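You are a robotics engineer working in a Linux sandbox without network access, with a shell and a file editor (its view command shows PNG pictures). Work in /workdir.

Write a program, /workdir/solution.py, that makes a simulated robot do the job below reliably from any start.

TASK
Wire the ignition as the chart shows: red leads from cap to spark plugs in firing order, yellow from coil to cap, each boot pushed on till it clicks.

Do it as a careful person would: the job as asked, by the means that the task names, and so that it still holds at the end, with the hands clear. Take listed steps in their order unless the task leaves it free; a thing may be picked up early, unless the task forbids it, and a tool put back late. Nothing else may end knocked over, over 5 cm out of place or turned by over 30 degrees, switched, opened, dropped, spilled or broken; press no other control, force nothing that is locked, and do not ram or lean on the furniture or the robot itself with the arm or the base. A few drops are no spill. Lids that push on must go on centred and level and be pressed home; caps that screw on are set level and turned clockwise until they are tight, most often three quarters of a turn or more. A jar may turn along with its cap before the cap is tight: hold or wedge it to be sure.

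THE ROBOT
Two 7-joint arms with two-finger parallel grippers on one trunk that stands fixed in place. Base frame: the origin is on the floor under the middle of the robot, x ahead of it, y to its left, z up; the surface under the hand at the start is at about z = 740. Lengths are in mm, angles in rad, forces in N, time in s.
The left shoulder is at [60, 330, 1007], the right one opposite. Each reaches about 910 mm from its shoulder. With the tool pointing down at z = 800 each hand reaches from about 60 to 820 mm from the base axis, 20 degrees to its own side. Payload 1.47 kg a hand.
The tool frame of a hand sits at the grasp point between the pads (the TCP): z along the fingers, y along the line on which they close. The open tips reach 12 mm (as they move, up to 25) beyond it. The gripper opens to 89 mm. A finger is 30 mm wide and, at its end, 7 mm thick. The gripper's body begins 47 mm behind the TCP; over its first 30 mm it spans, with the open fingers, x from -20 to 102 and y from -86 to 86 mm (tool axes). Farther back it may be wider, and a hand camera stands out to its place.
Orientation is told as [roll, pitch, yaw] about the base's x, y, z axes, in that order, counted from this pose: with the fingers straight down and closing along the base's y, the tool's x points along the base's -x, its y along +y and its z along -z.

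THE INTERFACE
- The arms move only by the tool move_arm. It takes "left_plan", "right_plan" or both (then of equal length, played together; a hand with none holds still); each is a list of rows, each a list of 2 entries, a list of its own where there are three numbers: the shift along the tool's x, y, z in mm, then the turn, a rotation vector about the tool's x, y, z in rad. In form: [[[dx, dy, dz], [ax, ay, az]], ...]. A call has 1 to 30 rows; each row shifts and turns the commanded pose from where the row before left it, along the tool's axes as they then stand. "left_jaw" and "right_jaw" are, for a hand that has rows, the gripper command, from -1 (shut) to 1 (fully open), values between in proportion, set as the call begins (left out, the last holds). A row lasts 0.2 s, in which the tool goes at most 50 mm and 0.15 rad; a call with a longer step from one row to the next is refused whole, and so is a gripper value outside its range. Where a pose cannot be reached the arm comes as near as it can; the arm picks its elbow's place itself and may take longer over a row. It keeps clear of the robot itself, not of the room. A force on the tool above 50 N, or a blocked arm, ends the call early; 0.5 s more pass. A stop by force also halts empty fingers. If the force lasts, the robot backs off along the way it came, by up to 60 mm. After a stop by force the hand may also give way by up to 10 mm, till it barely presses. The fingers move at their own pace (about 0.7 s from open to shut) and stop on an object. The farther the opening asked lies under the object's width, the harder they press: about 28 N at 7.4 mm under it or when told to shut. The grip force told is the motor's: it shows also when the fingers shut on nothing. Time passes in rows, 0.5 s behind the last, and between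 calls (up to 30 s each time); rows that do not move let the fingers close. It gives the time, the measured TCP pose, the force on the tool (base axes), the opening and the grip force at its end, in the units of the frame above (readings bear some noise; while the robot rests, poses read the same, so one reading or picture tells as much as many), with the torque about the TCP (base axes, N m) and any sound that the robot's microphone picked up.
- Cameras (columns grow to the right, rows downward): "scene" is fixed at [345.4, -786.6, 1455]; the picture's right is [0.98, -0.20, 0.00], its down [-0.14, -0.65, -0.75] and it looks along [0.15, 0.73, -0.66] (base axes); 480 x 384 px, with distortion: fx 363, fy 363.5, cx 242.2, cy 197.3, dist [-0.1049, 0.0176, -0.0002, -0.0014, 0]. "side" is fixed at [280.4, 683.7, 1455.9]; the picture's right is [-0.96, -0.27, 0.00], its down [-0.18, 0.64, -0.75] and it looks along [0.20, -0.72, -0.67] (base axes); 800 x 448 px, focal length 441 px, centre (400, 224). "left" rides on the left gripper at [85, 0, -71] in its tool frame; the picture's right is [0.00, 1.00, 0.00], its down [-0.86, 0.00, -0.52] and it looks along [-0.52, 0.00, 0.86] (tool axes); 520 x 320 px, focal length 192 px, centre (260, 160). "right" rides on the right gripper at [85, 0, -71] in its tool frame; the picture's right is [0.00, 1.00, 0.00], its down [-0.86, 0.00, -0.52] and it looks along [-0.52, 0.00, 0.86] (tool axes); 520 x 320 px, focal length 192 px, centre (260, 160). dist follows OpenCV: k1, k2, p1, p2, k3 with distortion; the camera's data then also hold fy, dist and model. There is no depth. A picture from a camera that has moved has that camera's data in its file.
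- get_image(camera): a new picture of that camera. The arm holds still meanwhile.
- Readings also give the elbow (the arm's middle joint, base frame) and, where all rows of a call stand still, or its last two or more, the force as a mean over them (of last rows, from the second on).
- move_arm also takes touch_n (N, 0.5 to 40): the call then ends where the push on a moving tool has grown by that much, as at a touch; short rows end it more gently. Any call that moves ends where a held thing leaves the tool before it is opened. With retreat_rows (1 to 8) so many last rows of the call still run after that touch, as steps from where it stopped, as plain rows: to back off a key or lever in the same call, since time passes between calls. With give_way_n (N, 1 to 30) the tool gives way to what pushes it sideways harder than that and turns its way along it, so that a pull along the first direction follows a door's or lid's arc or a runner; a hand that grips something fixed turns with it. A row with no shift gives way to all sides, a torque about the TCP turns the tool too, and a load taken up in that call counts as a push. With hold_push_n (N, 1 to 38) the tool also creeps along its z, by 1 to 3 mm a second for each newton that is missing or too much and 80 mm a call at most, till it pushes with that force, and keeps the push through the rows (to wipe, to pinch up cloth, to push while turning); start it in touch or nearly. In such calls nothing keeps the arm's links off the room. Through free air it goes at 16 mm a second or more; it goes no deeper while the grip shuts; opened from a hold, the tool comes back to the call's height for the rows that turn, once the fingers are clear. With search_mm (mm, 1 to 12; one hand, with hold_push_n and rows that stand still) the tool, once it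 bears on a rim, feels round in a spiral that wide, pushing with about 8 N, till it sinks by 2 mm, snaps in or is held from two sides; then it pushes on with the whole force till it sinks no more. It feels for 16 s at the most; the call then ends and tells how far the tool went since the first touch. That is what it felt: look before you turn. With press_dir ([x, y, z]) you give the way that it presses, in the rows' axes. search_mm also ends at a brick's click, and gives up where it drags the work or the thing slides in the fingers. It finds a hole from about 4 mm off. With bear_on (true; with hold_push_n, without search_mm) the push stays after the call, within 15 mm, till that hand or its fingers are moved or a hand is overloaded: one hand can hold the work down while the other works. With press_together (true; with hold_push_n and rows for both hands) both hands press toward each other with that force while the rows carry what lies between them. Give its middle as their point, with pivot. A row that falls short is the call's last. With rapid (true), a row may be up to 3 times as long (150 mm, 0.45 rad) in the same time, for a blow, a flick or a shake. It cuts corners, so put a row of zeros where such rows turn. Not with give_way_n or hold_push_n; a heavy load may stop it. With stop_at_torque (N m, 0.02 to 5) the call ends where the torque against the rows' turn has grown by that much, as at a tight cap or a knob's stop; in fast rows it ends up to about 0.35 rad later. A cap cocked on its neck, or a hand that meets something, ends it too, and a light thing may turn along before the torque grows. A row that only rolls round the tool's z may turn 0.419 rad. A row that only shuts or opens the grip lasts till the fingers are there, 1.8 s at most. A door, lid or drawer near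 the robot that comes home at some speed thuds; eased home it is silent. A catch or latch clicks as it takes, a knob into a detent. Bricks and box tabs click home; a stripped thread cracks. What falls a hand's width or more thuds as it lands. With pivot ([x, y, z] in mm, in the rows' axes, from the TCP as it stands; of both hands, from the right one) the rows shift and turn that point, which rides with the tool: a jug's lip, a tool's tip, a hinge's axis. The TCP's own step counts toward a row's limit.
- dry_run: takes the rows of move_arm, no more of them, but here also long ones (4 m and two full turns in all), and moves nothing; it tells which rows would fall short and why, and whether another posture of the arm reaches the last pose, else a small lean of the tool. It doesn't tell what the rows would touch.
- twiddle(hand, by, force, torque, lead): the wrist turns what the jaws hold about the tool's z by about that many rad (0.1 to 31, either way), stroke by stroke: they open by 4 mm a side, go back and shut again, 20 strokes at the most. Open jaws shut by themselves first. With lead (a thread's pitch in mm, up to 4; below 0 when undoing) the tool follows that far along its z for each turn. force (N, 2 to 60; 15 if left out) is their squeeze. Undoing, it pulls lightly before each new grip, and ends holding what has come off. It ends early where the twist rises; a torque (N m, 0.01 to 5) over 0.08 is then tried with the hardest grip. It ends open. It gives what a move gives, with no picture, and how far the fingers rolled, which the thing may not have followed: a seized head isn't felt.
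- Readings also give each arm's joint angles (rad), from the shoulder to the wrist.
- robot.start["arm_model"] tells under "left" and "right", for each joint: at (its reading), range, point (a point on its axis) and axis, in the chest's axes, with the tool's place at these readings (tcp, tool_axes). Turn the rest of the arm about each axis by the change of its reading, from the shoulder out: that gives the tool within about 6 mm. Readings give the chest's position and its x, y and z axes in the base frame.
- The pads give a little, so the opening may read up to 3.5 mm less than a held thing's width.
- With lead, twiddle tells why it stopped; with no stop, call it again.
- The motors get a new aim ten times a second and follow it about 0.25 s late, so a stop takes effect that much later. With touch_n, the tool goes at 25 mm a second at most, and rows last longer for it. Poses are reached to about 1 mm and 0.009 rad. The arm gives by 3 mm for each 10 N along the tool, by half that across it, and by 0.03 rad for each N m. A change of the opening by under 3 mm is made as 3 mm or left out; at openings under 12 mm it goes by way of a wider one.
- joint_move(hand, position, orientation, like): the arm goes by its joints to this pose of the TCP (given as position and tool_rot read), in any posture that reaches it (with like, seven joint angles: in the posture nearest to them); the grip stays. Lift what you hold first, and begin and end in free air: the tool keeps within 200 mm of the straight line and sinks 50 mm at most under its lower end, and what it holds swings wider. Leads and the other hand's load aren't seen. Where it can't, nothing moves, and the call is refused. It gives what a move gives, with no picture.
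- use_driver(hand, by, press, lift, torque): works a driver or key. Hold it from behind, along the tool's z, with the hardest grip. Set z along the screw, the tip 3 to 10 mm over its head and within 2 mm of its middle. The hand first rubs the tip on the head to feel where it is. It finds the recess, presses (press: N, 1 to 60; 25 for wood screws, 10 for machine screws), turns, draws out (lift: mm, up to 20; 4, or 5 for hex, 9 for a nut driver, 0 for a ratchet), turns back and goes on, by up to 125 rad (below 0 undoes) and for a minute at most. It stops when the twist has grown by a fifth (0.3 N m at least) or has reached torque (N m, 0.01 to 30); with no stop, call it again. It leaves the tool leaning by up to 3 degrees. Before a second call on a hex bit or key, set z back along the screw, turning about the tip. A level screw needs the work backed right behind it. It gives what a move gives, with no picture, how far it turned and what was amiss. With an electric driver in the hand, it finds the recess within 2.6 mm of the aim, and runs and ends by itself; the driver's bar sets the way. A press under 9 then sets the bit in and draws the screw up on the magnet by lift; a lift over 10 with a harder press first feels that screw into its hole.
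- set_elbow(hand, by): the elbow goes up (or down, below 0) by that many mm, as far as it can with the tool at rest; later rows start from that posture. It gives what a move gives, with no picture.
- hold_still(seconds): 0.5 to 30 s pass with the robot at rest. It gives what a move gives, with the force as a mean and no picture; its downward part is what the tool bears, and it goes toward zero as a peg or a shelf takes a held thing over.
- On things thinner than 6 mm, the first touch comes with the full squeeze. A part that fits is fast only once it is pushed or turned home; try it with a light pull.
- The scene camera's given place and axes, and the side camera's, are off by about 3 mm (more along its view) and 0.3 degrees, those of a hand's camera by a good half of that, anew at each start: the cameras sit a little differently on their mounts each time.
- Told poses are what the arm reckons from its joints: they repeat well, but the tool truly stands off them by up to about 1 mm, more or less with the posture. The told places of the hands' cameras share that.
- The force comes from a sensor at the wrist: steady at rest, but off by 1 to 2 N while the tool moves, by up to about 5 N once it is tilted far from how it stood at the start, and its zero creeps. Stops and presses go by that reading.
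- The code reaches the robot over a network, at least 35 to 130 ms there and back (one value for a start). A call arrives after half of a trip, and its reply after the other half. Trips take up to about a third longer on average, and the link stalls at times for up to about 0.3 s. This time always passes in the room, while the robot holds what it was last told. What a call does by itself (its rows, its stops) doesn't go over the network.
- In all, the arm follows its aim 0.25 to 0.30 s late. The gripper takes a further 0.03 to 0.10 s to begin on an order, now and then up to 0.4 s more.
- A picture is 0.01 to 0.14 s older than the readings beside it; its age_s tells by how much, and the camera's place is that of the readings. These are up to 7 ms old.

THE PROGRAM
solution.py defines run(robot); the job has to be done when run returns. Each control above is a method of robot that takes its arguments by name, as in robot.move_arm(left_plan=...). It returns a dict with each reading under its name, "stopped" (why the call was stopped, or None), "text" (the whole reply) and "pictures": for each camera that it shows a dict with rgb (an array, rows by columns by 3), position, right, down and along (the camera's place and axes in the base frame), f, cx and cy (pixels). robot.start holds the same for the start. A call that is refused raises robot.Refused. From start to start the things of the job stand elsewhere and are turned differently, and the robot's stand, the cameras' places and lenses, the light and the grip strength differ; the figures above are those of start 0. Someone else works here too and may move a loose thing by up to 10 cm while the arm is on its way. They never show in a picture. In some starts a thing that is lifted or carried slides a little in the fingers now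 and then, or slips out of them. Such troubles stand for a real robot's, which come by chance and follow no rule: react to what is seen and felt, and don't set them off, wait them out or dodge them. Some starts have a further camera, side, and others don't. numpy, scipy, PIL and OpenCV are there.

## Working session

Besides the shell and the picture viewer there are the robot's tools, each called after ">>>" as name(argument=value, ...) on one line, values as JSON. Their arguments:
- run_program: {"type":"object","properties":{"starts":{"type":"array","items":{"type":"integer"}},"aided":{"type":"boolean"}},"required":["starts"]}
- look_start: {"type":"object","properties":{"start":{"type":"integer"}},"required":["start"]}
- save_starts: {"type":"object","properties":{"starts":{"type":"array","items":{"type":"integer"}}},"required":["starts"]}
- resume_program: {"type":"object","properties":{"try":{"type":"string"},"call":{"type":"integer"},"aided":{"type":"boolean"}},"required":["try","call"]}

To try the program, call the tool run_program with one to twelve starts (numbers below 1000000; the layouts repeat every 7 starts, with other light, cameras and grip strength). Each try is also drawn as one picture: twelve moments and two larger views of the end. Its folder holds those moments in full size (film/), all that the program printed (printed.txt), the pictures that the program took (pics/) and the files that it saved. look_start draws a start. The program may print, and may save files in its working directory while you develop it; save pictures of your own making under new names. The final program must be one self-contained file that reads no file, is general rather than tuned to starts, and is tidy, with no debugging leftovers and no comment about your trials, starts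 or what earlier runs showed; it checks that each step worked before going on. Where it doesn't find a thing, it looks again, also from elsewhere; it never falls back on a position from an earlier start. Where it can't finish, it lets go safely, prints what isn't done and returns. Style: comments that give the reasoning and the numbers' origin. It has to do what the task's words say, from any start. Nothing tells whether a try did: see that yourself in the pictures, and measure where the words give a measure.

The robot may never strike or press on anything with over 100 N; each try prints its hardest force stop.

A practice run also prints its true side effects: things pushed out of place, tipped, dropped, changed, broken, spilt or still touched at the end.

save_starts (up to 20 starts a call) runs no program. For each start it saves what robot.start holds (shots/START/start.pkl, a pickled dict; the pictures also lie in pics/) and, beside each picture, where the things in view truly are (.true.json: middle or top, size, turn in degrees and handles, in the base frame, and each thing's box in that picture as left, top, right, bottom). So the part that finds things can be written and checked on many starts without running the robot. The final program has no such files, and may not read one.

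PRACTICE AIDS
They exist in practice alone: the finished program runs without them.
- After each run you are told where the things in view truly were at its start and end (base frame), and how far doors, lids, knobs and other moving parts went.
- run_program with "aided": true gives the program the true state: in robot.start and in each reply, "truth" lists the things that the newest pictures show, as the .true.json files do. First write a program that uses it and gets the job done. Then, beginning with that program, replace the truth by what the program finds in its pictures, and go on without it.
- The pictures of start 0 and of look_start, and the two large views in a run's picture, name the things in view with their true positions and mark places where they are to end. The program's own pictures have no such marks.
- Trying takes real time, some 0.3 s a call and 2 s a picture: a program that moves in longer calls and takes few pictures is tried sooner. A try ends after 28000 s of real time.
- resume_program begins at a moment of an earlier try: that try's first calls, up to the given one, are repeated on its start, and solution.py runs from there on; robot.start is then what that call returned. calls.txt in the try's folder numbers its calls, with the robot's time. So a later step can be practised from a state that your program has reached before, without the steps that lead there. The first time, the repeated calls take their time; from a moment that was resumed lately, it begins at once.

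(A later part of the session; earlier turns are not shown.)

```bash
cd /workdir && cat src/c_leads.py src/d_hands.py
```

```text
# ---------------------------------------------------------------------------------- the leads

@dataclass(eq=False)
class Boot:
    kind: str
    middle: np.ndarray      # of its axis
    yaw: float              # the way its mouth points
    fit: float              # how well its outline shows, about 0.5 when it lies in the open
    cable: dict             # how much of each colour comes out of its cone, 0 to 1

    @property
    def mouth(self):
        return self.middle + heading(self.yaw) * BOOT_LENGTH[self.kind] / 2

    @property
    def rear(self):
        return 2 * self.middle - self.mouth

    def covers(self, points, margin=2.0):
        offset = points - self.middle
        return ((abs(offset @ heading(self.yaw)) < BOOT_LENGTH[self.kind] / 2 + margin)
                & (abs(offset @ heading(self.yaw + 90)) < BOOT_RADIUS[self.kind] + margin))


@dataclass(eq=False)
class Lead:
    colour: str
    boots: list             # two, or one where the other is hidden or seated
    path: np.ndarray        # points along the cable, from the first boot on
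    cost: float             # how poorly the pictures bear it out
    anchor: Socket = None   # where its other boot is seated


def find_table(views):
    """The table's front, right and left edge: where its colour ends, going out from the middle."""
    xs, ys = np.arange(200, 540, 2.0), np.arange(-800, 800, 2.0)
    points = grid(xs, ys, [TABLE_Z]).reshape(len(xs), len(ys), 3)
    plain = np.zeros(points.shape[:2], bool)
    for view in views:
        red, green, blue = np.moveaxis(view.at(view.rgb, points), -1, 0)
        plain |= view.sees(points) & (green > 0.6) & (abs(red - green) < 0.15 * green) & (abs(blue - green) < 0.15 * green)

    def reach(share, start, way):
        while 0 <= start + 8 * way < len(share) and share[start + way:start + 8 * way:way].max() > 0.3:
            start += way
        return start

    front = reach(plain[:, abs(ys) < 500].mean(1), len(xs) - 1, -1)
    across = plain[front:].mean(0)
    # The sides have a wooden trim, which is kept out.
    return xs[front], ys[reach(across, len(ys) // 2, -1)] + 24, ys[reach(across, len(ys) // 2, 1)] - 24


class Scene:
    """What one or two pictures show of the table, with the panel and its seated boots masked out."""

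    STEP = 8.0              # of a cable's trace

    def __init__(self, views, panel, sockets, table):
        self.views, self.table = views, table
        self.far = panel.world([Panel.SOLIDS[0, 0, 0], 0, 0])[0] + 120.0
        corners = np.array(list(itertools.product((0, 1), repeat=3)))
        for view in views:
            red, green, blue = cv2.split(blur(view.rgb, 0.5))
            rows, columns = np.indices(red.shape)
            seen = view.shows(columns, rows).astype(np.float32)
            for low, high in panel.solids(sockets):
                points = panel.world(low + corners * (high - low))
                if np.all((points - view.position) @ view.axes[2] > 10):
                    outline = cv2.convexHull(np.stack(view.project(points), -1).astype(np.float32))
                    cv2.fillConvexPoly(seen, np.round(outline).astype(np.int32), 0.0)
            # Colour ratios hold in shadow too. They are 0.5 on a cable; blur thins them to 0.26.
            reddish = (red - green - 0.35 * np.maximum(green - blue, 0)) / (red + green + 0.1)
            yellowish = (green - blue) / (green + blue + 0.1)
            view.maps = cv2.merge([np.clip(reddish / 0.26, 0, 1), np.clip(yellowish / 0.26, 0, 1),
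                                   np.minimum(red, 0.9), seen])

    def on_table(self, points):
        front, right, left = self.table
        return (points[..., 0] > front - 2) & (points[..., 1] > right) & (points[..., 1] < left)

    def sample(self, points):
        """How red, yellow and dark the points are (0 to 1), and whether any picture shows them."""
        values = np.array([view.at(view.maps, points) for view in self.views])
        weights = (values[..., 3] > 0.99) * self.on_table(points)
        seen = weights.any(0)
        mean = (values * weights[..., None]).sum(0) / np.maximum(weights.sum(0), 1)[..., None]
        # Rubber has 0.3 of the table's brightness, the deepest shadow under the panel 0.55.
        dark = np.clip((0.68 - mean[..., 2]) / 0.3, 0, 1) * seen
        return {'red': mean[..., 0], 'yellow': mean[..., 1], 'dark': dark, 'seen': seen}

    def outline_fit(self, kind, middles, yaws):
        """For many poses of a boot: the mean step in brightness across its outline."""
        half, r = BOOT_LENGTH[kind] / 2, BOOT_RADIUS[kind]
        flank = np.linspace(CONE + 1 - half, half - 3, 6)
        # Along, across, share of the round end's bulge in a slanted view, normal (2), weight.
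        marks = np.array([(s, side * r, 0, 0, side, 0.5 / 12) for s in flank for side in (1, -1)]
                         + [(half, t * r, np.sqrt(1 - t * t), 1, 0, 0.25 / 3) for t in (-0.6, 0, 0.6)]
                         + [(CONE / 2 - half, side * 7, -0.5, -0.5, side * 0.87, 0.06) for side in (1, -1)]
                         + [(-half, 0, -0.4, -1, 0, 0.13)])
        axis = heading(yaws)[:, None]
        total, count = 0.0, 0.0
        for view in self.views:
            sight = (middles - view.position)[:, None]
            off = 1.3 * np.linalg.norm(sight, axis=-1, keepdims=True) / view.f + 0.5
            slant = np.abs(np.sum(axis * unit(sight), -1, keepdims=True))
            across = unit(np.cross(sight, axis))
            along = marks[:, :1] + marks[:, 2:3] * r * slant / np.sqrt(1.01 - slant ** 2)
            edge = middles[:, None] + along * axis + marks[:, 1:2] * across
            normal = marks[:, 3:4] * axis + marks[:, 4:5] * across
            inner, outer = view.at(view.maps, edge - off * normal), view.at(view.maps, edge + off * normal)
            step = outer[..., 2] - inner[..., 2] - np.maximum(inner[..., 2] - 0.55, 0)
            # Near things count for more; a hidden part of the outline counts as a faint one.
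            weight = (np.minimum(inner[..., 3], outer[..., 3]) > 0.99) / off[..., 0] ** 2
            total, count = total + weight * step, count + weight
        return ((total + 1e-4 * 0.15) / (count + 1e-4)) @ marks[:, 5]

    def fit_boot(self, kind, middle, yaw, reach=14.0):
        """The boot that fits best near this pose, by searches on ever finer grids."""
        middle = np.array([middle[0], middle[1], TABLE_Z + BOOT_RADIUS[kind]])
        for along, across, turn in ((reach, 6.0, 12.0), (3.0, 2.0, 4.5), (1.0, 0.7, 1.5)):
            steps = grid(np.linspace(-along, along, 11), np.linspace(-across, across, 5), np.linspace(-turn, turn, 5))
            middles = middle + steps[:, :1] * heading(yaw) + steps[:, 1:2] * heading(yaw + 90)
            fits = self.outline_fit(kind, middles, yaw + steps[:, 2])
            best = np.argmax(fits)
            middle, yaw = middles[best], wrap(yaw + steps[best, 2])
        stub = middle - heading(yaw + np.array([-5.0, 0, 5]))[:, None] * (BOOT_LENGTH[kind] / 2 + np.array([[6], [10], [14]]))
        shown = self.sample(stub - 2 * UP)
        cable = {colour: float(np.where(shown['seen'], shown[colour], 0.3).mean(1).max()) for colour in CABLE_LENGTH}
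        return Boot(kind, middle, float(yaw), float(fits[best]), cable)

    def boot_candidates(self):
        """For each dark patch of a boot's size, its fits as either kind and either way round."""
        xs, ys = np.arange(self.table[0] - 10, self.far, 2.0), np.arange(self.table[1], self.table[2], 2.0)
        dark = self.sample(grid(xs, ys, [TABLE_Z + 9.0]))['dark'].reshape(len(xs), len(ys)).astype(np.float32)
        offsets = grid(np.arange(-26, 27, 2.0), np.arange(-26, 27, 2.0), [0.0]).reshape(27, 27, 3)
        yaws, responses = np.arange(0, 180, 10.0), []
        for yaw in yaws:
            along, across = abs(offsets @ heading(yaw)), abs(offsets @ heading(yaw + 90))
            core, flanks = (along < 18) & (across < 7), (along < 18) & (across > 11) & (across < 17)
            responses.append(cv2.filter2D(dark, -1, (core / core.sum() - 0.6 * flanks / flanks.sum()).astype(np.float32)))
        strength = np.max(responses, axis=0)
        found = []
        while strength.max() > 0.3 and len(found) < 20:
            i, j = np.unravel_index(np.argmax(strength), strength.shape)
            yaw = yaws[np.argmax([response[i, j] for response in responses])]
            fits = [self.fit_boot(kind, (xs[i], ys[j]), yaw + turn) for kind in BOOT_LENGTH for turn in (0, 180)]
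            best = max(fits, key=lambda boot: boot.fit)
            cv2.circle(strength, (int(j), int(i)), 4, 0.0, -1)
            ends = [(int((p[1] - ys[0]) / 2), int((p[0] - xs[0]) / 2)) for p in (best.rear, best.mouth)]
            cv2.line(strength, *ends, 0.0, 11)
            found.append(sorted(fits, key=lambda boot: -boot.fit))
        distinct = []
        for fits in sorted(found, key=lambda fits: -fits[0].fit):
            if fits[0].fit > 0.2 and not any(other[0].covers(fits[0].middle) for other in distinct):
                distinct.append(fits)
        return distinct

    def trace(self, boot, colour):
        """Beam search along the cable. Gives, step by step, the places, yaws, costs and parents."""
        turns = np.array([-24.0, -14, -7, -2.5, 0, 2.5, 7, 14, 24])
        other = 'yellow' if colour == 'red' else 'red'
        start = grid([-2.0, 0, 2], [-10.0, 0, 10])
        place = boot.rear + start[:, :1] * heading(boot.yaw + 90)
        place[:, 2] = TABLE_Z + 5.0
        beams = [(place, boot.yaw + 180 + start[:, 1], np.zeros(len(start)), None)]
        for _ in range(int(CABLE_LENGTH[colour] / self.STEP) + 6):
            place, yaw, cost, _ = beams[-1]
            parent = np.repeat(np.arange(len(yaw)), len(turns))
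            turn = np.tile(turns, len(yaw))
            yaw = yaw[parent] + turn
            place = place[parent] + self.STEP * heading(yaw)
            shown = self.sample(place)
            # Where something may lie over the cable, its absence costs less.
            covered = np.where(shown['seen'], np.maximum(shown[other], shown['dark']), 1.0)
            cost = cost[parent] + (1 - shown[colour]) * (1.5 - 1.15 * covered) + (turn / 22.0) ** 2
            order = np.argsort(cost)
            cells = np.round(np.column_stack([place[order, :2] / 2.5, yaw[order] / 7.0])).astype(np.int64)
            _, first = np.unique(cells @ [1 << 40, 1 << 20, 1], return_index=True)
            keep = order[np.sort(first)[:300]]
            beams.append((place[keep], yaw[keep], cost[keep], parent[keep]))
        return beams

    @staticmethod
    def path_of(beams, step, index):
        path = []
        for place, _, _, parent in beams[step::-1]:
            path.append(place[index])
            index = None if parent is None else parent[index]
        return np.array(path[::-1])

    def join(self, beams, boot, colour):
        """The cost and path of the best trace that runs into this boot's cone at the cable's length."""
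        best = (np.inf, 0, 0)
        for step in range(len(beams) - 14, len(beams)):
            place, yaw, cost, _ = beams[step]
            left = boot.rear - place
            along, across = left @ heading(boot.yaw), left @ heading(boot.yaw + 90)
            length = step * self.STEP + along
            total = (cost + (across / 4) ** 2 + (wrap(yaw - boot.yaw) / 25) ** 2 + (along / 10) ** 2
                     + ((length - CABLE_LENGTH[colour]) / 12) ** 2)
            best = min(best, (total.min(), step, np.argmin(total)))
        return best[0], self.path_of(beams, *best[1:])

    def find_leads(self, loose, former=()):
        """Pairs the boots into at most loose[colour] whole leads; other boots come with a tail only.

        Crossings are settled by the cable's stiffness and known length, and by the pairs that the
        former survey found."""
        patches = self.boot_candidates()
        ends = []                                           # (patch, boot, colour, doubt, beams)
        for k, fits in enumerate(patches):
            for boot, colour in itertools.product(fits, CABLE_LENGTH):
                doubt = 30 * (fits[0].fit - boot.fit) + 30 * max(0.35 - boot.fit, 0) + 4 * (1 - boot.cable[colour])
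                if boot.cable[colour] > 0.25 and doubt < 8 and (colour == 'red' or boot.kind == 'short'):
                    ends.append((k, boot, colour, doubt, self.trace(boot, colour)))

        pairs = []
        for (k, a, colour, doubt_a, beams), (n, b, colour_b, doubt_b, _) in itertools.permutations(ends, 2):
            if k != n and colour == colour_b and (colour == 'yellow' or a.kind != b.kind):
                cost, path = self.join(beams, b, colour)
                known = any(len(lead.boots) == 2 and all(min(np.linalg.norm(boot.middle - old.middle) for old in lead.boots) < 20
                                                         for boot in (a, b)) for lead in former)
                cost += doubt_a + doubt_b - 8 * known
                if cost < 35:
                    pairs.append(({k, n}, Lead(colour, [a, b], path, cost)))
        pairs = sorted(pairs, key=lambda pair: pair[1].cost)[:40]

        def best_set(first, used, counts):
            best = (0.0, [])
            for i, (pair, lead) in enumerate(pairs[first:], first):
                if counts[lead.colour] > 0 and not pair & used:
                    cost, rest = best_set(i + 1, used | pair, {**counts, lead.colour: counts[lead.colour] - 1})
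                    best = min(best, (cost + lead.cost - 35, [i] + rest))
            return best

        chosen = best_set(0, set(), loose)[1]
        leads, used = [pairs[i][1] for i in chosen], set().union(*(pairs[i][0] for i in chosen))
        for k, boot, colour, doubt, beams in sorted(ends, key=lambda end: end[3]):
            step = int(CABLE_LENGTH[colour] / self.STEP)
            if k not in used and doubt < 4 and boot.cable[colour] > 0.5:
                used.add(k)
                leads.append(Lead(colour, [boot], self.path_of(beams, step, 0), doubt + beams[step][2][0]))
        return leads


# ---------------------------------------------------------------------------------- the hands

# A pose is (x, y, z, yaw, lean) of the TCP. The fingers close on a level line; at lean 0 they point
# down, and a lean swings them forward, toward the yaw, with the camera on top.
SIDE = {'left': 1.0, 'right': -1.0}
OPEN = 30.0                 # 5 mm to spare on each side of a boot, yet slim between its neighbours
FULL_GAP = 88.8
TIP_Z, TIP_HALF = 24.5, 15.0                    # end and half width of a nearly shut finger

# Boxes round the hand at that opening, in the tool's frame: pads, fingers, knuckles (two), body,
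# camera, the box under the body, wrist.
HAND_BOXES = np.array([
    [(-15, -22, 10), (15, 22, 25)], [(-17, -29, -22), (17, 29, 10)], [(-20, -48, -34), (20, 48, -22)],
    [(-22, -62, -47), (22, 62, -34)], [(-38, -62, -170), (38, 62, -47)], [(30, -22, -135), (108, 22, -65)],
    [(-60, -25, -125), (-35, 25, -90)], [(-48, -48, -320), (48, 48, -170)]], float)


def make_pose(position, yaw, lean):
    return np.array([*position, yaw, lean], float)


def moved(pose, shift):
    return pose + np.append(shift, [0, 0])


def tool_axes(pose):
    return Rotation.from_euler('ZY', [pose[3], -pose[4]], degrees=True).as_matrix() @ np.diag([1.0, -1, -1])


def between(poses, step, turn):
    """Poses along the straight legs through these, the first left out, in steps no larger than given."""
    result = []
    for a, b in zip(poses, poses[1:]):
        count = int(np.ceil(max(np.linalg.norm(b[:3] - a[:3]) / step, np.linalg.norm(b[3:] - a[3:]) / turn, 1)))
        result += list(np.linspace(a, b, count + 1)[1:])
    return result


def looking_at(spot, yaw, height, lean):
    """The pose that has the camera this high over the table and the spot 50 rows over its middle."""
    ahead = height * np.tan(np.radians(lean - 31.0 + 14.5))    # the camera looks 31 degrees under the fingers
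    pose = make_pose((*(spot - ahead * heading(yaw))[:2], TABLE_Z + height), yaw, lean)
    return moved(pose, -tool_axes(pose) @ [85.0, 0, -71.0])


class Hands:
    """Moves the two hands through poses and keeps the newest readings."""

    def __init__(self, robot):
        self.robot, self.reply = robot, robot.start
        self.side_shift = {hand: 0.0 for hand in SIDE}
        # The wrists start half a turn from yaw 0, each wound its own way.
        self.yaw = {'left': -170.0, 'right': 170.0}
        self.heard = []

    def axes(self, hand):
        return Rotation.from_euler('xyz', self.reply[hand + '_tool_rot']).as_matrix() @ np.diag([-1.0, 1, -1])

    def pose(self, hand):
        axes = self.axes(hand)
        yaw = self.yaw[hand] + wrap(yaw_of(axes[:, 1]) + 90 - self.yaw[hand])
        return make_pose(self.reply[hand + '_position'], yaw, np.degrees(np.arctan2(axes[2, 0], -axes[2, 2])))

    def gap(self, hand):
        return self.reply[hand + '_finger_gap']

    def rows(self, hand, poses, step, turn):
        rows, position, axes = [], self.pose(hand)[:3], self.axes(hand)
        for pose in between([self.pose(hand)] + list(poses), step, turn):
            goal = tool_axes(pose)
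            rows.append([((pose[:3] - position) @ axes).tolist(), Rotation.from_matrix(axes.T @ goal).as_rotvec().tolist()])
            position, axes = pose[:3], goal
        return rows

    def call(self, **arguments):
        """One move_arm call; tells whether it ran to its end."""
        self.reply = self.robot.move_arm(**arguments)
        if self.reply.get('heard'):
            self.heard.append(str(self.reply['heard']))
        for hand in SIDE:
            self.yaw[hand] = self.pose(hand)[3]
        return not self.reply['stopped']

    def move_both(self, routes, gap=None, step=45.0, **options):
        """Each hand named goes through its poses; a row turns 7.5 degrees, under the 0.15 rad allowed."""
        plans = {hand: self.rows(hand, poses, step, 7.5) for hand, poses in routes.items()}
        length = max(map(len, plans.values()))
        for first in range(0, length, 20):      # under half a turn a call, so the yaw can be followed
            arguments = dict(options)
            for hand, rows in plans.items():
                arguments[hand + '_plan'] = (rows + [[[0, 0, 0], [0, 0, 0]]] * (length - len(rows)))[first:first + 20]
                if gap is not None:
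                    arguments[hand + '_jaw'] = 2 * gap / FULL_GAP - 1
            if not self.call(**arguments):
                return False
        return True

    def move(self, hand, *poses, **options):
        return self.move_both({hand: poses}, **options)

    def shift(self, hand, shift, **options):
        return self.move(hand, moved(self.pose(hand), shift), **options)

    def set_gap(self, hand, gap):
        self.call(**{hand + '_plan': [[[0, 0, 0], [0, 0, 0]]], hand + '_jaw': 2 * gap / FULL_GAP - 1})

    def can_reach(self, hand, poses):
        try:
            return 'fall short' not in self.robot.dry_run(**{hand + '_plan': self.rows(hand, poses, 400.0, 40.0)})['text']
        except self.robot.Refused:
            return False

    def picture(self, hand):
        return self.robot.get_image(camera=hand)['pictures'][hand]

    def view(self, hand):
        return View(self.picture(hand), self.side_shift[hand])
```

```bash
cd /workdir && cat src/e_plan.py src/z_dev.py
```

```text
# ---------------------------------------------------------------------------------- planning

@dataclass(eq=False)
class Grip:
    spot: np.ndarray        # the point of the lead that comes between the pads
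    yaw: float
    lean: float
    boot: Boot = None       # None for a grip on the cable
    slanted: bool = False   # come in along the fingers, not from straight above

    @property
    def pose(self):
        """The fingers' lowest corner (at lean 0, their end) stands at the spot, just off the table.
        On the thin cable it has to be right on the table to get under its middle."""
        a = np.radians(self.lean)
        ahead = TIP_Z * np.sin(a) - TIP_HALF * np.cos(a) * (self.lean > 0)
        height = TIP_Z * np.cos(a) + TIP_HALF * np.sin(a) + (1.5 if self.boot else 0.0)
        return make_pose((*(self.spot - ahead * heading(self.yaw))[:2], TABLE_Z + height), self.yaw, self.lean)

    def above(self, height):
        way = -tool_axes(self.pose)[:, 2] if self.slanted else UP
        return moved(self.pose, way * height / way[2])

    @property
    def lookout(self):
        return looking_at(self.spot, self.yaw, 270.0, 25.0)

    @property
    def route(self):
        return [self.lookout, self.above(100.0 - 50 * self.slanted), self.pose]

    @property
    def footprint(self):
        """Where the open fingers come lower than a boot's top."""
        back = 15.0 if self.lean == 0 else 22.0 + 20 * self.slanted
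        places = grid(np.linspace(-back, 15.0 if self.lean == 0 else 10.0, 7), np.linspace(-21, 21, 8))
        return self.spot + places[:, :1] * heading(self.yaw) + places[:, 1:] * heading(self.yaw + 90)


# How a boot is held for pushing on: the lean, and how far behind the mouth the fingers' corner is.
# The pads must stay behind the part that takes the terminal. On the cap they must lean enough to
# pass under the next tower; on a plug there is room to lean less.
WORK_GRIP = {'short': (58.0, 27.5), 'long': (45.0, 36.0)}


def work_grip(boot):
    lean, behind = WORK_GRIP[boot.kind]
    return Grip(boot.mouth - behind * heading(boot.yaw), boot.yaw, lean, boot)


class Planner:
    """Knows from one survey what is in the way, and how to drag a lead to a better place."""

    def __init__(self, scene, leads, panel, sockets):
        self.leads, self.panel, self.table = leads, panel, scene.table
        self.solid = panel.world(np.vstack([
            grid(*[np.linspace(a, b, int((b - a) / 12) + 2) for a, b in zip(low, high)]) for low, high in panel.solids(sockets)]))
        # Colour that belongs to no loose lead is the loop of a finished one; rubber may be a missed boot.
        spots = grid(np.arange(self.table[0] + 12, scene.far, 4.0), np.arange(self.table[1], self.table[2], 4.0), [TABLE_Z + 5])
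        shown = scene.sample(spots)
        self.loops = spots[(np.maximum(shown['red'], shown['yellow']) > 0.45) | (shown['dark'] > 0.9)]
        for lead in leads:
            self.loops = self.loops[cKDTree(self.body(lead)[:, :2]).query(self.loops[:, :2])[0] > 10]
        far_off = np.full((1, 3), 1e4)
        self.others = {lead: cKDTree(np.vstack([self.body(other) for other in leads if other is not lead]
                                               + [self.loops, far_off])[:, :2]) for lead in leads}

    @staticmethod
    def body(lead):
        """Points that outline a lead on the table."""
        marks = grid(np.linspace(-0.42, 0.45, 9), [-6.0, 0.0, 6.0])
        return np.vstack([lead.path] + [boot.middle + marks[:, :1] * BOOT_LENGTH[boot.kind] * heading(boot.yaw)
                                        + marks[:, 1:] * heading(boot.yaw + 90) for boot in lead.boots])

    def hits_panel(self, poses):
        for pose in between([poses[0]] + list(poses), 20.0, 10.0):
            local = (self.solid[np.linalg.norm(self.solid - pose[:3], axis=1) < 330] - pose[:3]) @ tool_axes(pose)
            if np.any(np.all((local[:, None] > HAND_BOXES[:, 0] - 5) & (local[:, None] < HAND_BOXES[:, 1] + 5), -1)):
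                return True
        return False

    def is_free(self, grip, lead):
        room = self.others[lead].query(grip.footprint[:, :2])[0].min()
        return room > CABLE_RADIUS + 2 and grip.spot[0] > self.table[0] + 5 and not self.hits_panel(grip.route)

    def under_loops(self, kind, places):
        """How far boots at these places are from being clear of the area that finished leads will hang
        over: short ones to its left, long ones to its right.

        The loops span from the cap to the last plug and reach 200 mm out; the fingers need 30 mm more."""
        x, y, _ = np.moveaxis(self.panel.local(places), -1, 0)
        aside = (y + 125) * (1 if kind == 'short' else -1)
        return np.maximum(230 - np.hypot(np.minimum(x + 20, 0), np.maximum(aside, 0)), 0) + np.maximum(-aside, 0)

    def too_near(self, places):
        """How far places are inside the 75 mm before the terminals that the hand's width needs."""
        x, y, _ = np.moveaxis(self.panel.local(places), -1, 0)
        return np.maximum(np.minimum(x + 75, np.maximum(x - 20, 330 - y)), 0)

    def near_edge(self, places, margin):
        front, right, left = self.table
        overs = [front + margin - places[..., 0], right + 30 - places[..., 1], places[..., 1] - left + 30]
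        return sum(np.maximum(over, 0) for over in overs)

    def astray(self, kind, places, next_up):
        """How badly boots lie at these places, while their lead waits or when it is next.

        A long boot rolls about by up to 40 mm when its other end is carried, so it must then be off the edge."""
        edge = self.near_edge(places, 60 if next_up and kind == 'long' else 25)
        amiss = 1.5 * self.under_loops(kind, places) + (1.5 if next_up else 0.2) * self.too_near(places) + 3 * edge
        return 60 * np.tanh(amiss / 25) + 0.4 * amiss       # however far off it is, one more drag mends it

    def would_be_buried(self, lead):
        """Whether more loops would leave no way to get at this lead. One end of the yellow lead will do,
        as it is pulled out by that end at its turn."""
        depths = [self.under_loops(boot.kind, boot.middle) for boot in lead.boots]
        return (max(depths) if lead.colour == 'red' else min(depths)) > 25

    def is_ready(self, lead):
        """Whether both boots could be taken for pushing on as they lie."""
        return len(lead.boots) == 2 and all(
            self.under_loops(boot.kind, boot.middle) < 25 and self.near_edge(boot.middle, 45 if boot.kind == 'long' else 0) == 0
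            and self.is_free(work_grip(boot), lead) for boot in lead.boots)

    def drag_grips(self, lead):
        """Grips to drag a lead by, each with a price for being the less sure hold."""
        for boot in lead.boots:
            grip = work_grip(boot)
            yield grip, 0.0
            middle = boot.middle + 4 * heading(boot.yaw)
            for turn in (0, 180):
                yield Grip(middle, wrap(boot.yaw + turn), 0.0, boot), 0.0
            yield Grip(middle - 4 * heading(boot.yaw), wrap(boot.yaw + 180), 55.0, boot, True), 8.0
        # A lone boot's trace is only sure near that boot.
        for i in range(4, len(lead.path) - 4 if len(lead.boots) == 2 else 20, 3):
            for turn in (0, 180):
                yield Grip(lead.path[i], float(wrap(yaw_of(lead.path[i + 2] - lead.path[i - 2]) + turn)), 0.0), 25.0

    def outcome(self, lead, grip, goals, wanted):
        """The cost of the lie that a lead would take if gripped so and dragged to each of the goals,
        and the turn that would leave a gripped boot in line with its cable.

        A boot at or near the grip rides along. A farther one trails toward the hand once the cable to it
        is straight. Up to 250 mm the cable is stiff enough to push it, too."""
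        others, index = self.others[lead], np.argmin(np.linalg.norm(lead.path - grip.spot, axis=1))
        ends = [(boot.kind, boot.middle, boot.yaw) for boot in lead.boots]
        if len(ends) == 1:
            ends.append((None, lead.path[-1], 0.0))
        places, yaws, slack, turn = [], [], 0.0, np.zeros(len(goals))
        for (kind, middle, yaw), steps in zip(ends, (index, len(lead.path) - 1 - index)):
            span, was = (middle - goals) * [1, 1, 0], np.linalg.norm((middle - grip.spot)[:2])
            distance = np.linalg.norm(span, axis=1)
            if steps * Scene.STEP < 80:
                places.append(middle + (goals - grip.spot) * [1, 1, 0])
                yaws.append(np.full(len(goals), yaw))
            else:
                pull, push = np.maximum(distance - max(was, steps * Scene.STEP), 0), np.maximum(was - distance, 0)
                if steps * Scene.STEP < 250:
                    pull, push = pull - push, 0.3 * push
                places.append(middle - pull[:, None] * unit(span))
                yaws.append(np.where(abs(pull) > 30, yaw_of(span), yaw))
                slack = slack + push
        if grip.boot and len(goals) > 1:
            held = lead.boots.index(grip.boot)
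            turn = np.clip(wrap(yaw_of(places[held] - places[1 - held]) - grip.boot.yaw), -100, 100)
            yaws[held] = yaws[held] + turn

        astray, crowding = [], 0.0
        for (kind, _, _), place, yaw in zip(ends, places, yaws):
            if kind:
                astray.append(self.astray(kind, place, lead is wanted))
                beside = place[:, None] + np.array([-16, 0, 16])[:, None] * heading(yaw + 90)[:, None]
                room = others.query(beside[..., :2])[0].min(1)
                crowding += (3.0 if lead is wanted else 1.0) * np.maximum(14 - room, 0) + 0.6 * np.maximum(36 - room, 0)
        cable = np.concatenate([np.linspace(goals, place, 24, axis=1) for place in places], axis=1)
        if lead.colour == 'red':    # cable brought into the open is a hold for getting at a boot
            crowding += 0.8 * self.too_near(cable).mean(1)
        cable = cable[..., :2]
        crowding += 2.5 * np.sum(others.query(cable)[0] < 10, axis=1)       # a long overlap is hard to trace
        for other in self.leads:
            for boot in other.boots if other is not lead else ():
                room = np.linalg.norm(cable - boot.middle[:2], axis=-1).min(1)
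                crowding += (3.0 if other is wanted else 0.6) * np.maximum(48 - room, 0)
        either_end = lead.colour == 'yellow' and lead is not wanted
        pushed = 0.15 * slack + (0 if lead.anchor else 2 * np.maximum(slack - 40, 0))   # no telling where slack goes
        return (np.min(astray, 0) if either_end else np.sum(astray, 0)) + crowding + pushed, turn

    def drags(self, lead, wanted, stuck):
        """The best drag for each grip on this lead, as (gain, lead, grip, goal, turn).

        wanted is the lead that is next. Its boots in stuck cannot be gripped, so moving them is a gain."""
        front, right, left = self.table
        places = grid(np.arange(front + 30, self.panel.origin[0] + 40, 10.0), np.arange(right + 40, left - 30, 20.0), [TABLE_Z])
        for grip, price in self.drag_grips(lead):
            way = np.linalg.norm((places - grip.spot)[:, :2], axis=1)
            usable = (way > 20) & (way < 420)
            if lead.anchor is not None:
                # The cable leaves its seated boot straight and then bends; that takes up some 40 mm.
                bend = lead.anchor.tip - 70 * self.panel.axes[0]
                spare = CABLE_LENGTH[lead.colour] - np.linalg.norm(grip.spot - lead.boots[0].middle) - 40
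                usable &= np.linalg.norm(places - bend, axis=1) < max(spare, np.linalg.norm(grip.spot - bend))
            if usable.sum() > 1 and self.is_free(grip, lead):
                goals = places[usable]
                costs, turns = self.outcome(lead, grip, goals, wanted)
                gains = self.outcome(lead, grip, grip.spot[None], wanted)[0] - costs - 0.06 * way[usable] - price
                if any(boot in stuck and np.linalg.norm(grip.spot - boot.middle) < 120 for boot in lead.boots):
                    gains += np.minimum(way[usable], 50)
                for best in np.argsort(-gains)[[0, min(20, len(gains) - 1)]]:
                    yield gains[best], lead, grip, goals[best], turns[best]


def drag_route(pose, shift, turn):
    """From a grip low out of its corner, over the other boots (19 mm high) and down again."""
    end = pose + [*shift[:2], 0, turn, 0]
    return [moved(pose, 6 * UP), moved(pose + (end - pose) / 3, 28 * UP), moved(end, 28 * UP), moved(end, 2 * UP)]



# ---- development hooks
import builtins, pickle, time
np.set_printoptions(precision=1, suppress=True, linewidth=160)
_log = open('log.txt', 'w'); _n = [0]; _H = [None]
def print(*a):
    builtins.print('%4.0f' % (_H[0].reply['time_s'] if _H[0] else 0), *a, file=_log, flush=True)
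    if str(a[0]).startswith(('Trying', 'Giving', 'Not done', 'All')): builtins.print(*a)
_call = Hands.call
def call(self, **k):
    _H[0] = self; ok = _call(self, **k); r = self.reply
    if (r['stopped'] and 'as much as was asked' not in r['stopped']) or r.get('heard'): print('      stop', r['stopped'], r.get('heard'))
    return ok
Hands.call = call
def picture(self, hand):
    r = self.robot.get_image(camera=hand)
    if r.get('truth'):
        T = [t for t in r['truth'] if 'boot' in t['name']]; p = self.pose(hand)
        if T and self.gap(hand) < 22:
            t = min(T, key=lambda t: np.linalg.norm(t['centre'] - p[:3])); d = t['centre'] - p[:3]
            print('      held', np.array([d @ heading(p[3]), d @ heading(p[3] + 90), d[2]]), 'tilt', t['tilt'])
    return r['pictures'][hand]
Hands.picture = picture
_survey = Job.survey
def survey(self):
    former = self.leads; p = _survey(self); _n[0] += 1
    print('SURVEY', _n[0], ' | '.join(l.colour[0] + '%.0f ' % l.cost + ' '.join('%s(%.0f,%.0f,%.0f)' % (b.kind[0].upper(), *b.middle[:2], b.yaw) for b in l.boots) for l in self.leads))
    return p
Job.survey = survey
_Scene = Scene.find_leads
def find_leads(self, loose, former=()):
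    L = _Scene(self, loose, former)
    xs, ys = np.arange(680, 270, -1.4), np.arange(580, -660, -1.4)
    P = grid(xs, ys, [TABLE_Z + 6]).reshape(len(xs), len(ys), 3)
    w = [(v.sees(P) / np.linalg.norm(P - v.position, axis=-1) ** 30)[..., None] for v in self.views]
    im = sum(v.at(v.rgb, P) * b for v, b in zip(self.views, w)) / (sum(w) + 1e-200); im = np.clip(im[..., ::-1] * 160, 0, 255).astype('u1').copy()
    px = lambda p: (int((580 - p[1]) / 1.4), int((680 - p[0]) / 1.4))
    for i, l in enumerate(L):
        c = [(255, 0, 0), (0, 255, 0), (255, 255, 0), (255, 0, 255), (255, 255, 255), (0, 128, 255), (0, 0, 0)][i % 7]
        for p in l.path[::2]: cv2.circle(im, px(p), 1, c, -1)
        for b in l.boots: cv2.line(im, px(b.rear), px(b.mouth), c, 1); cv2.circle(im, px(b.mouth), 3 + 2 * (b.kind == 'long'), c, 1)
    cv2.putText(im, str(_n[0] + 1), (40, 30), 0, .8, (0, 0, 0), 2); cv2.imwrite('s%02d.jpg' % (_n[0] + 1), im)
    return L
Scene.find_leads = find_leads
_fp = Job.find_panel
def find_panel(self):
    _fp(self); print('panel', self.panel.origin, round(self.panel.yaw, 2), round(self.panel.mark, 1), self.table, self.hands.side_shift)
Job.find_panel = find_panel
```

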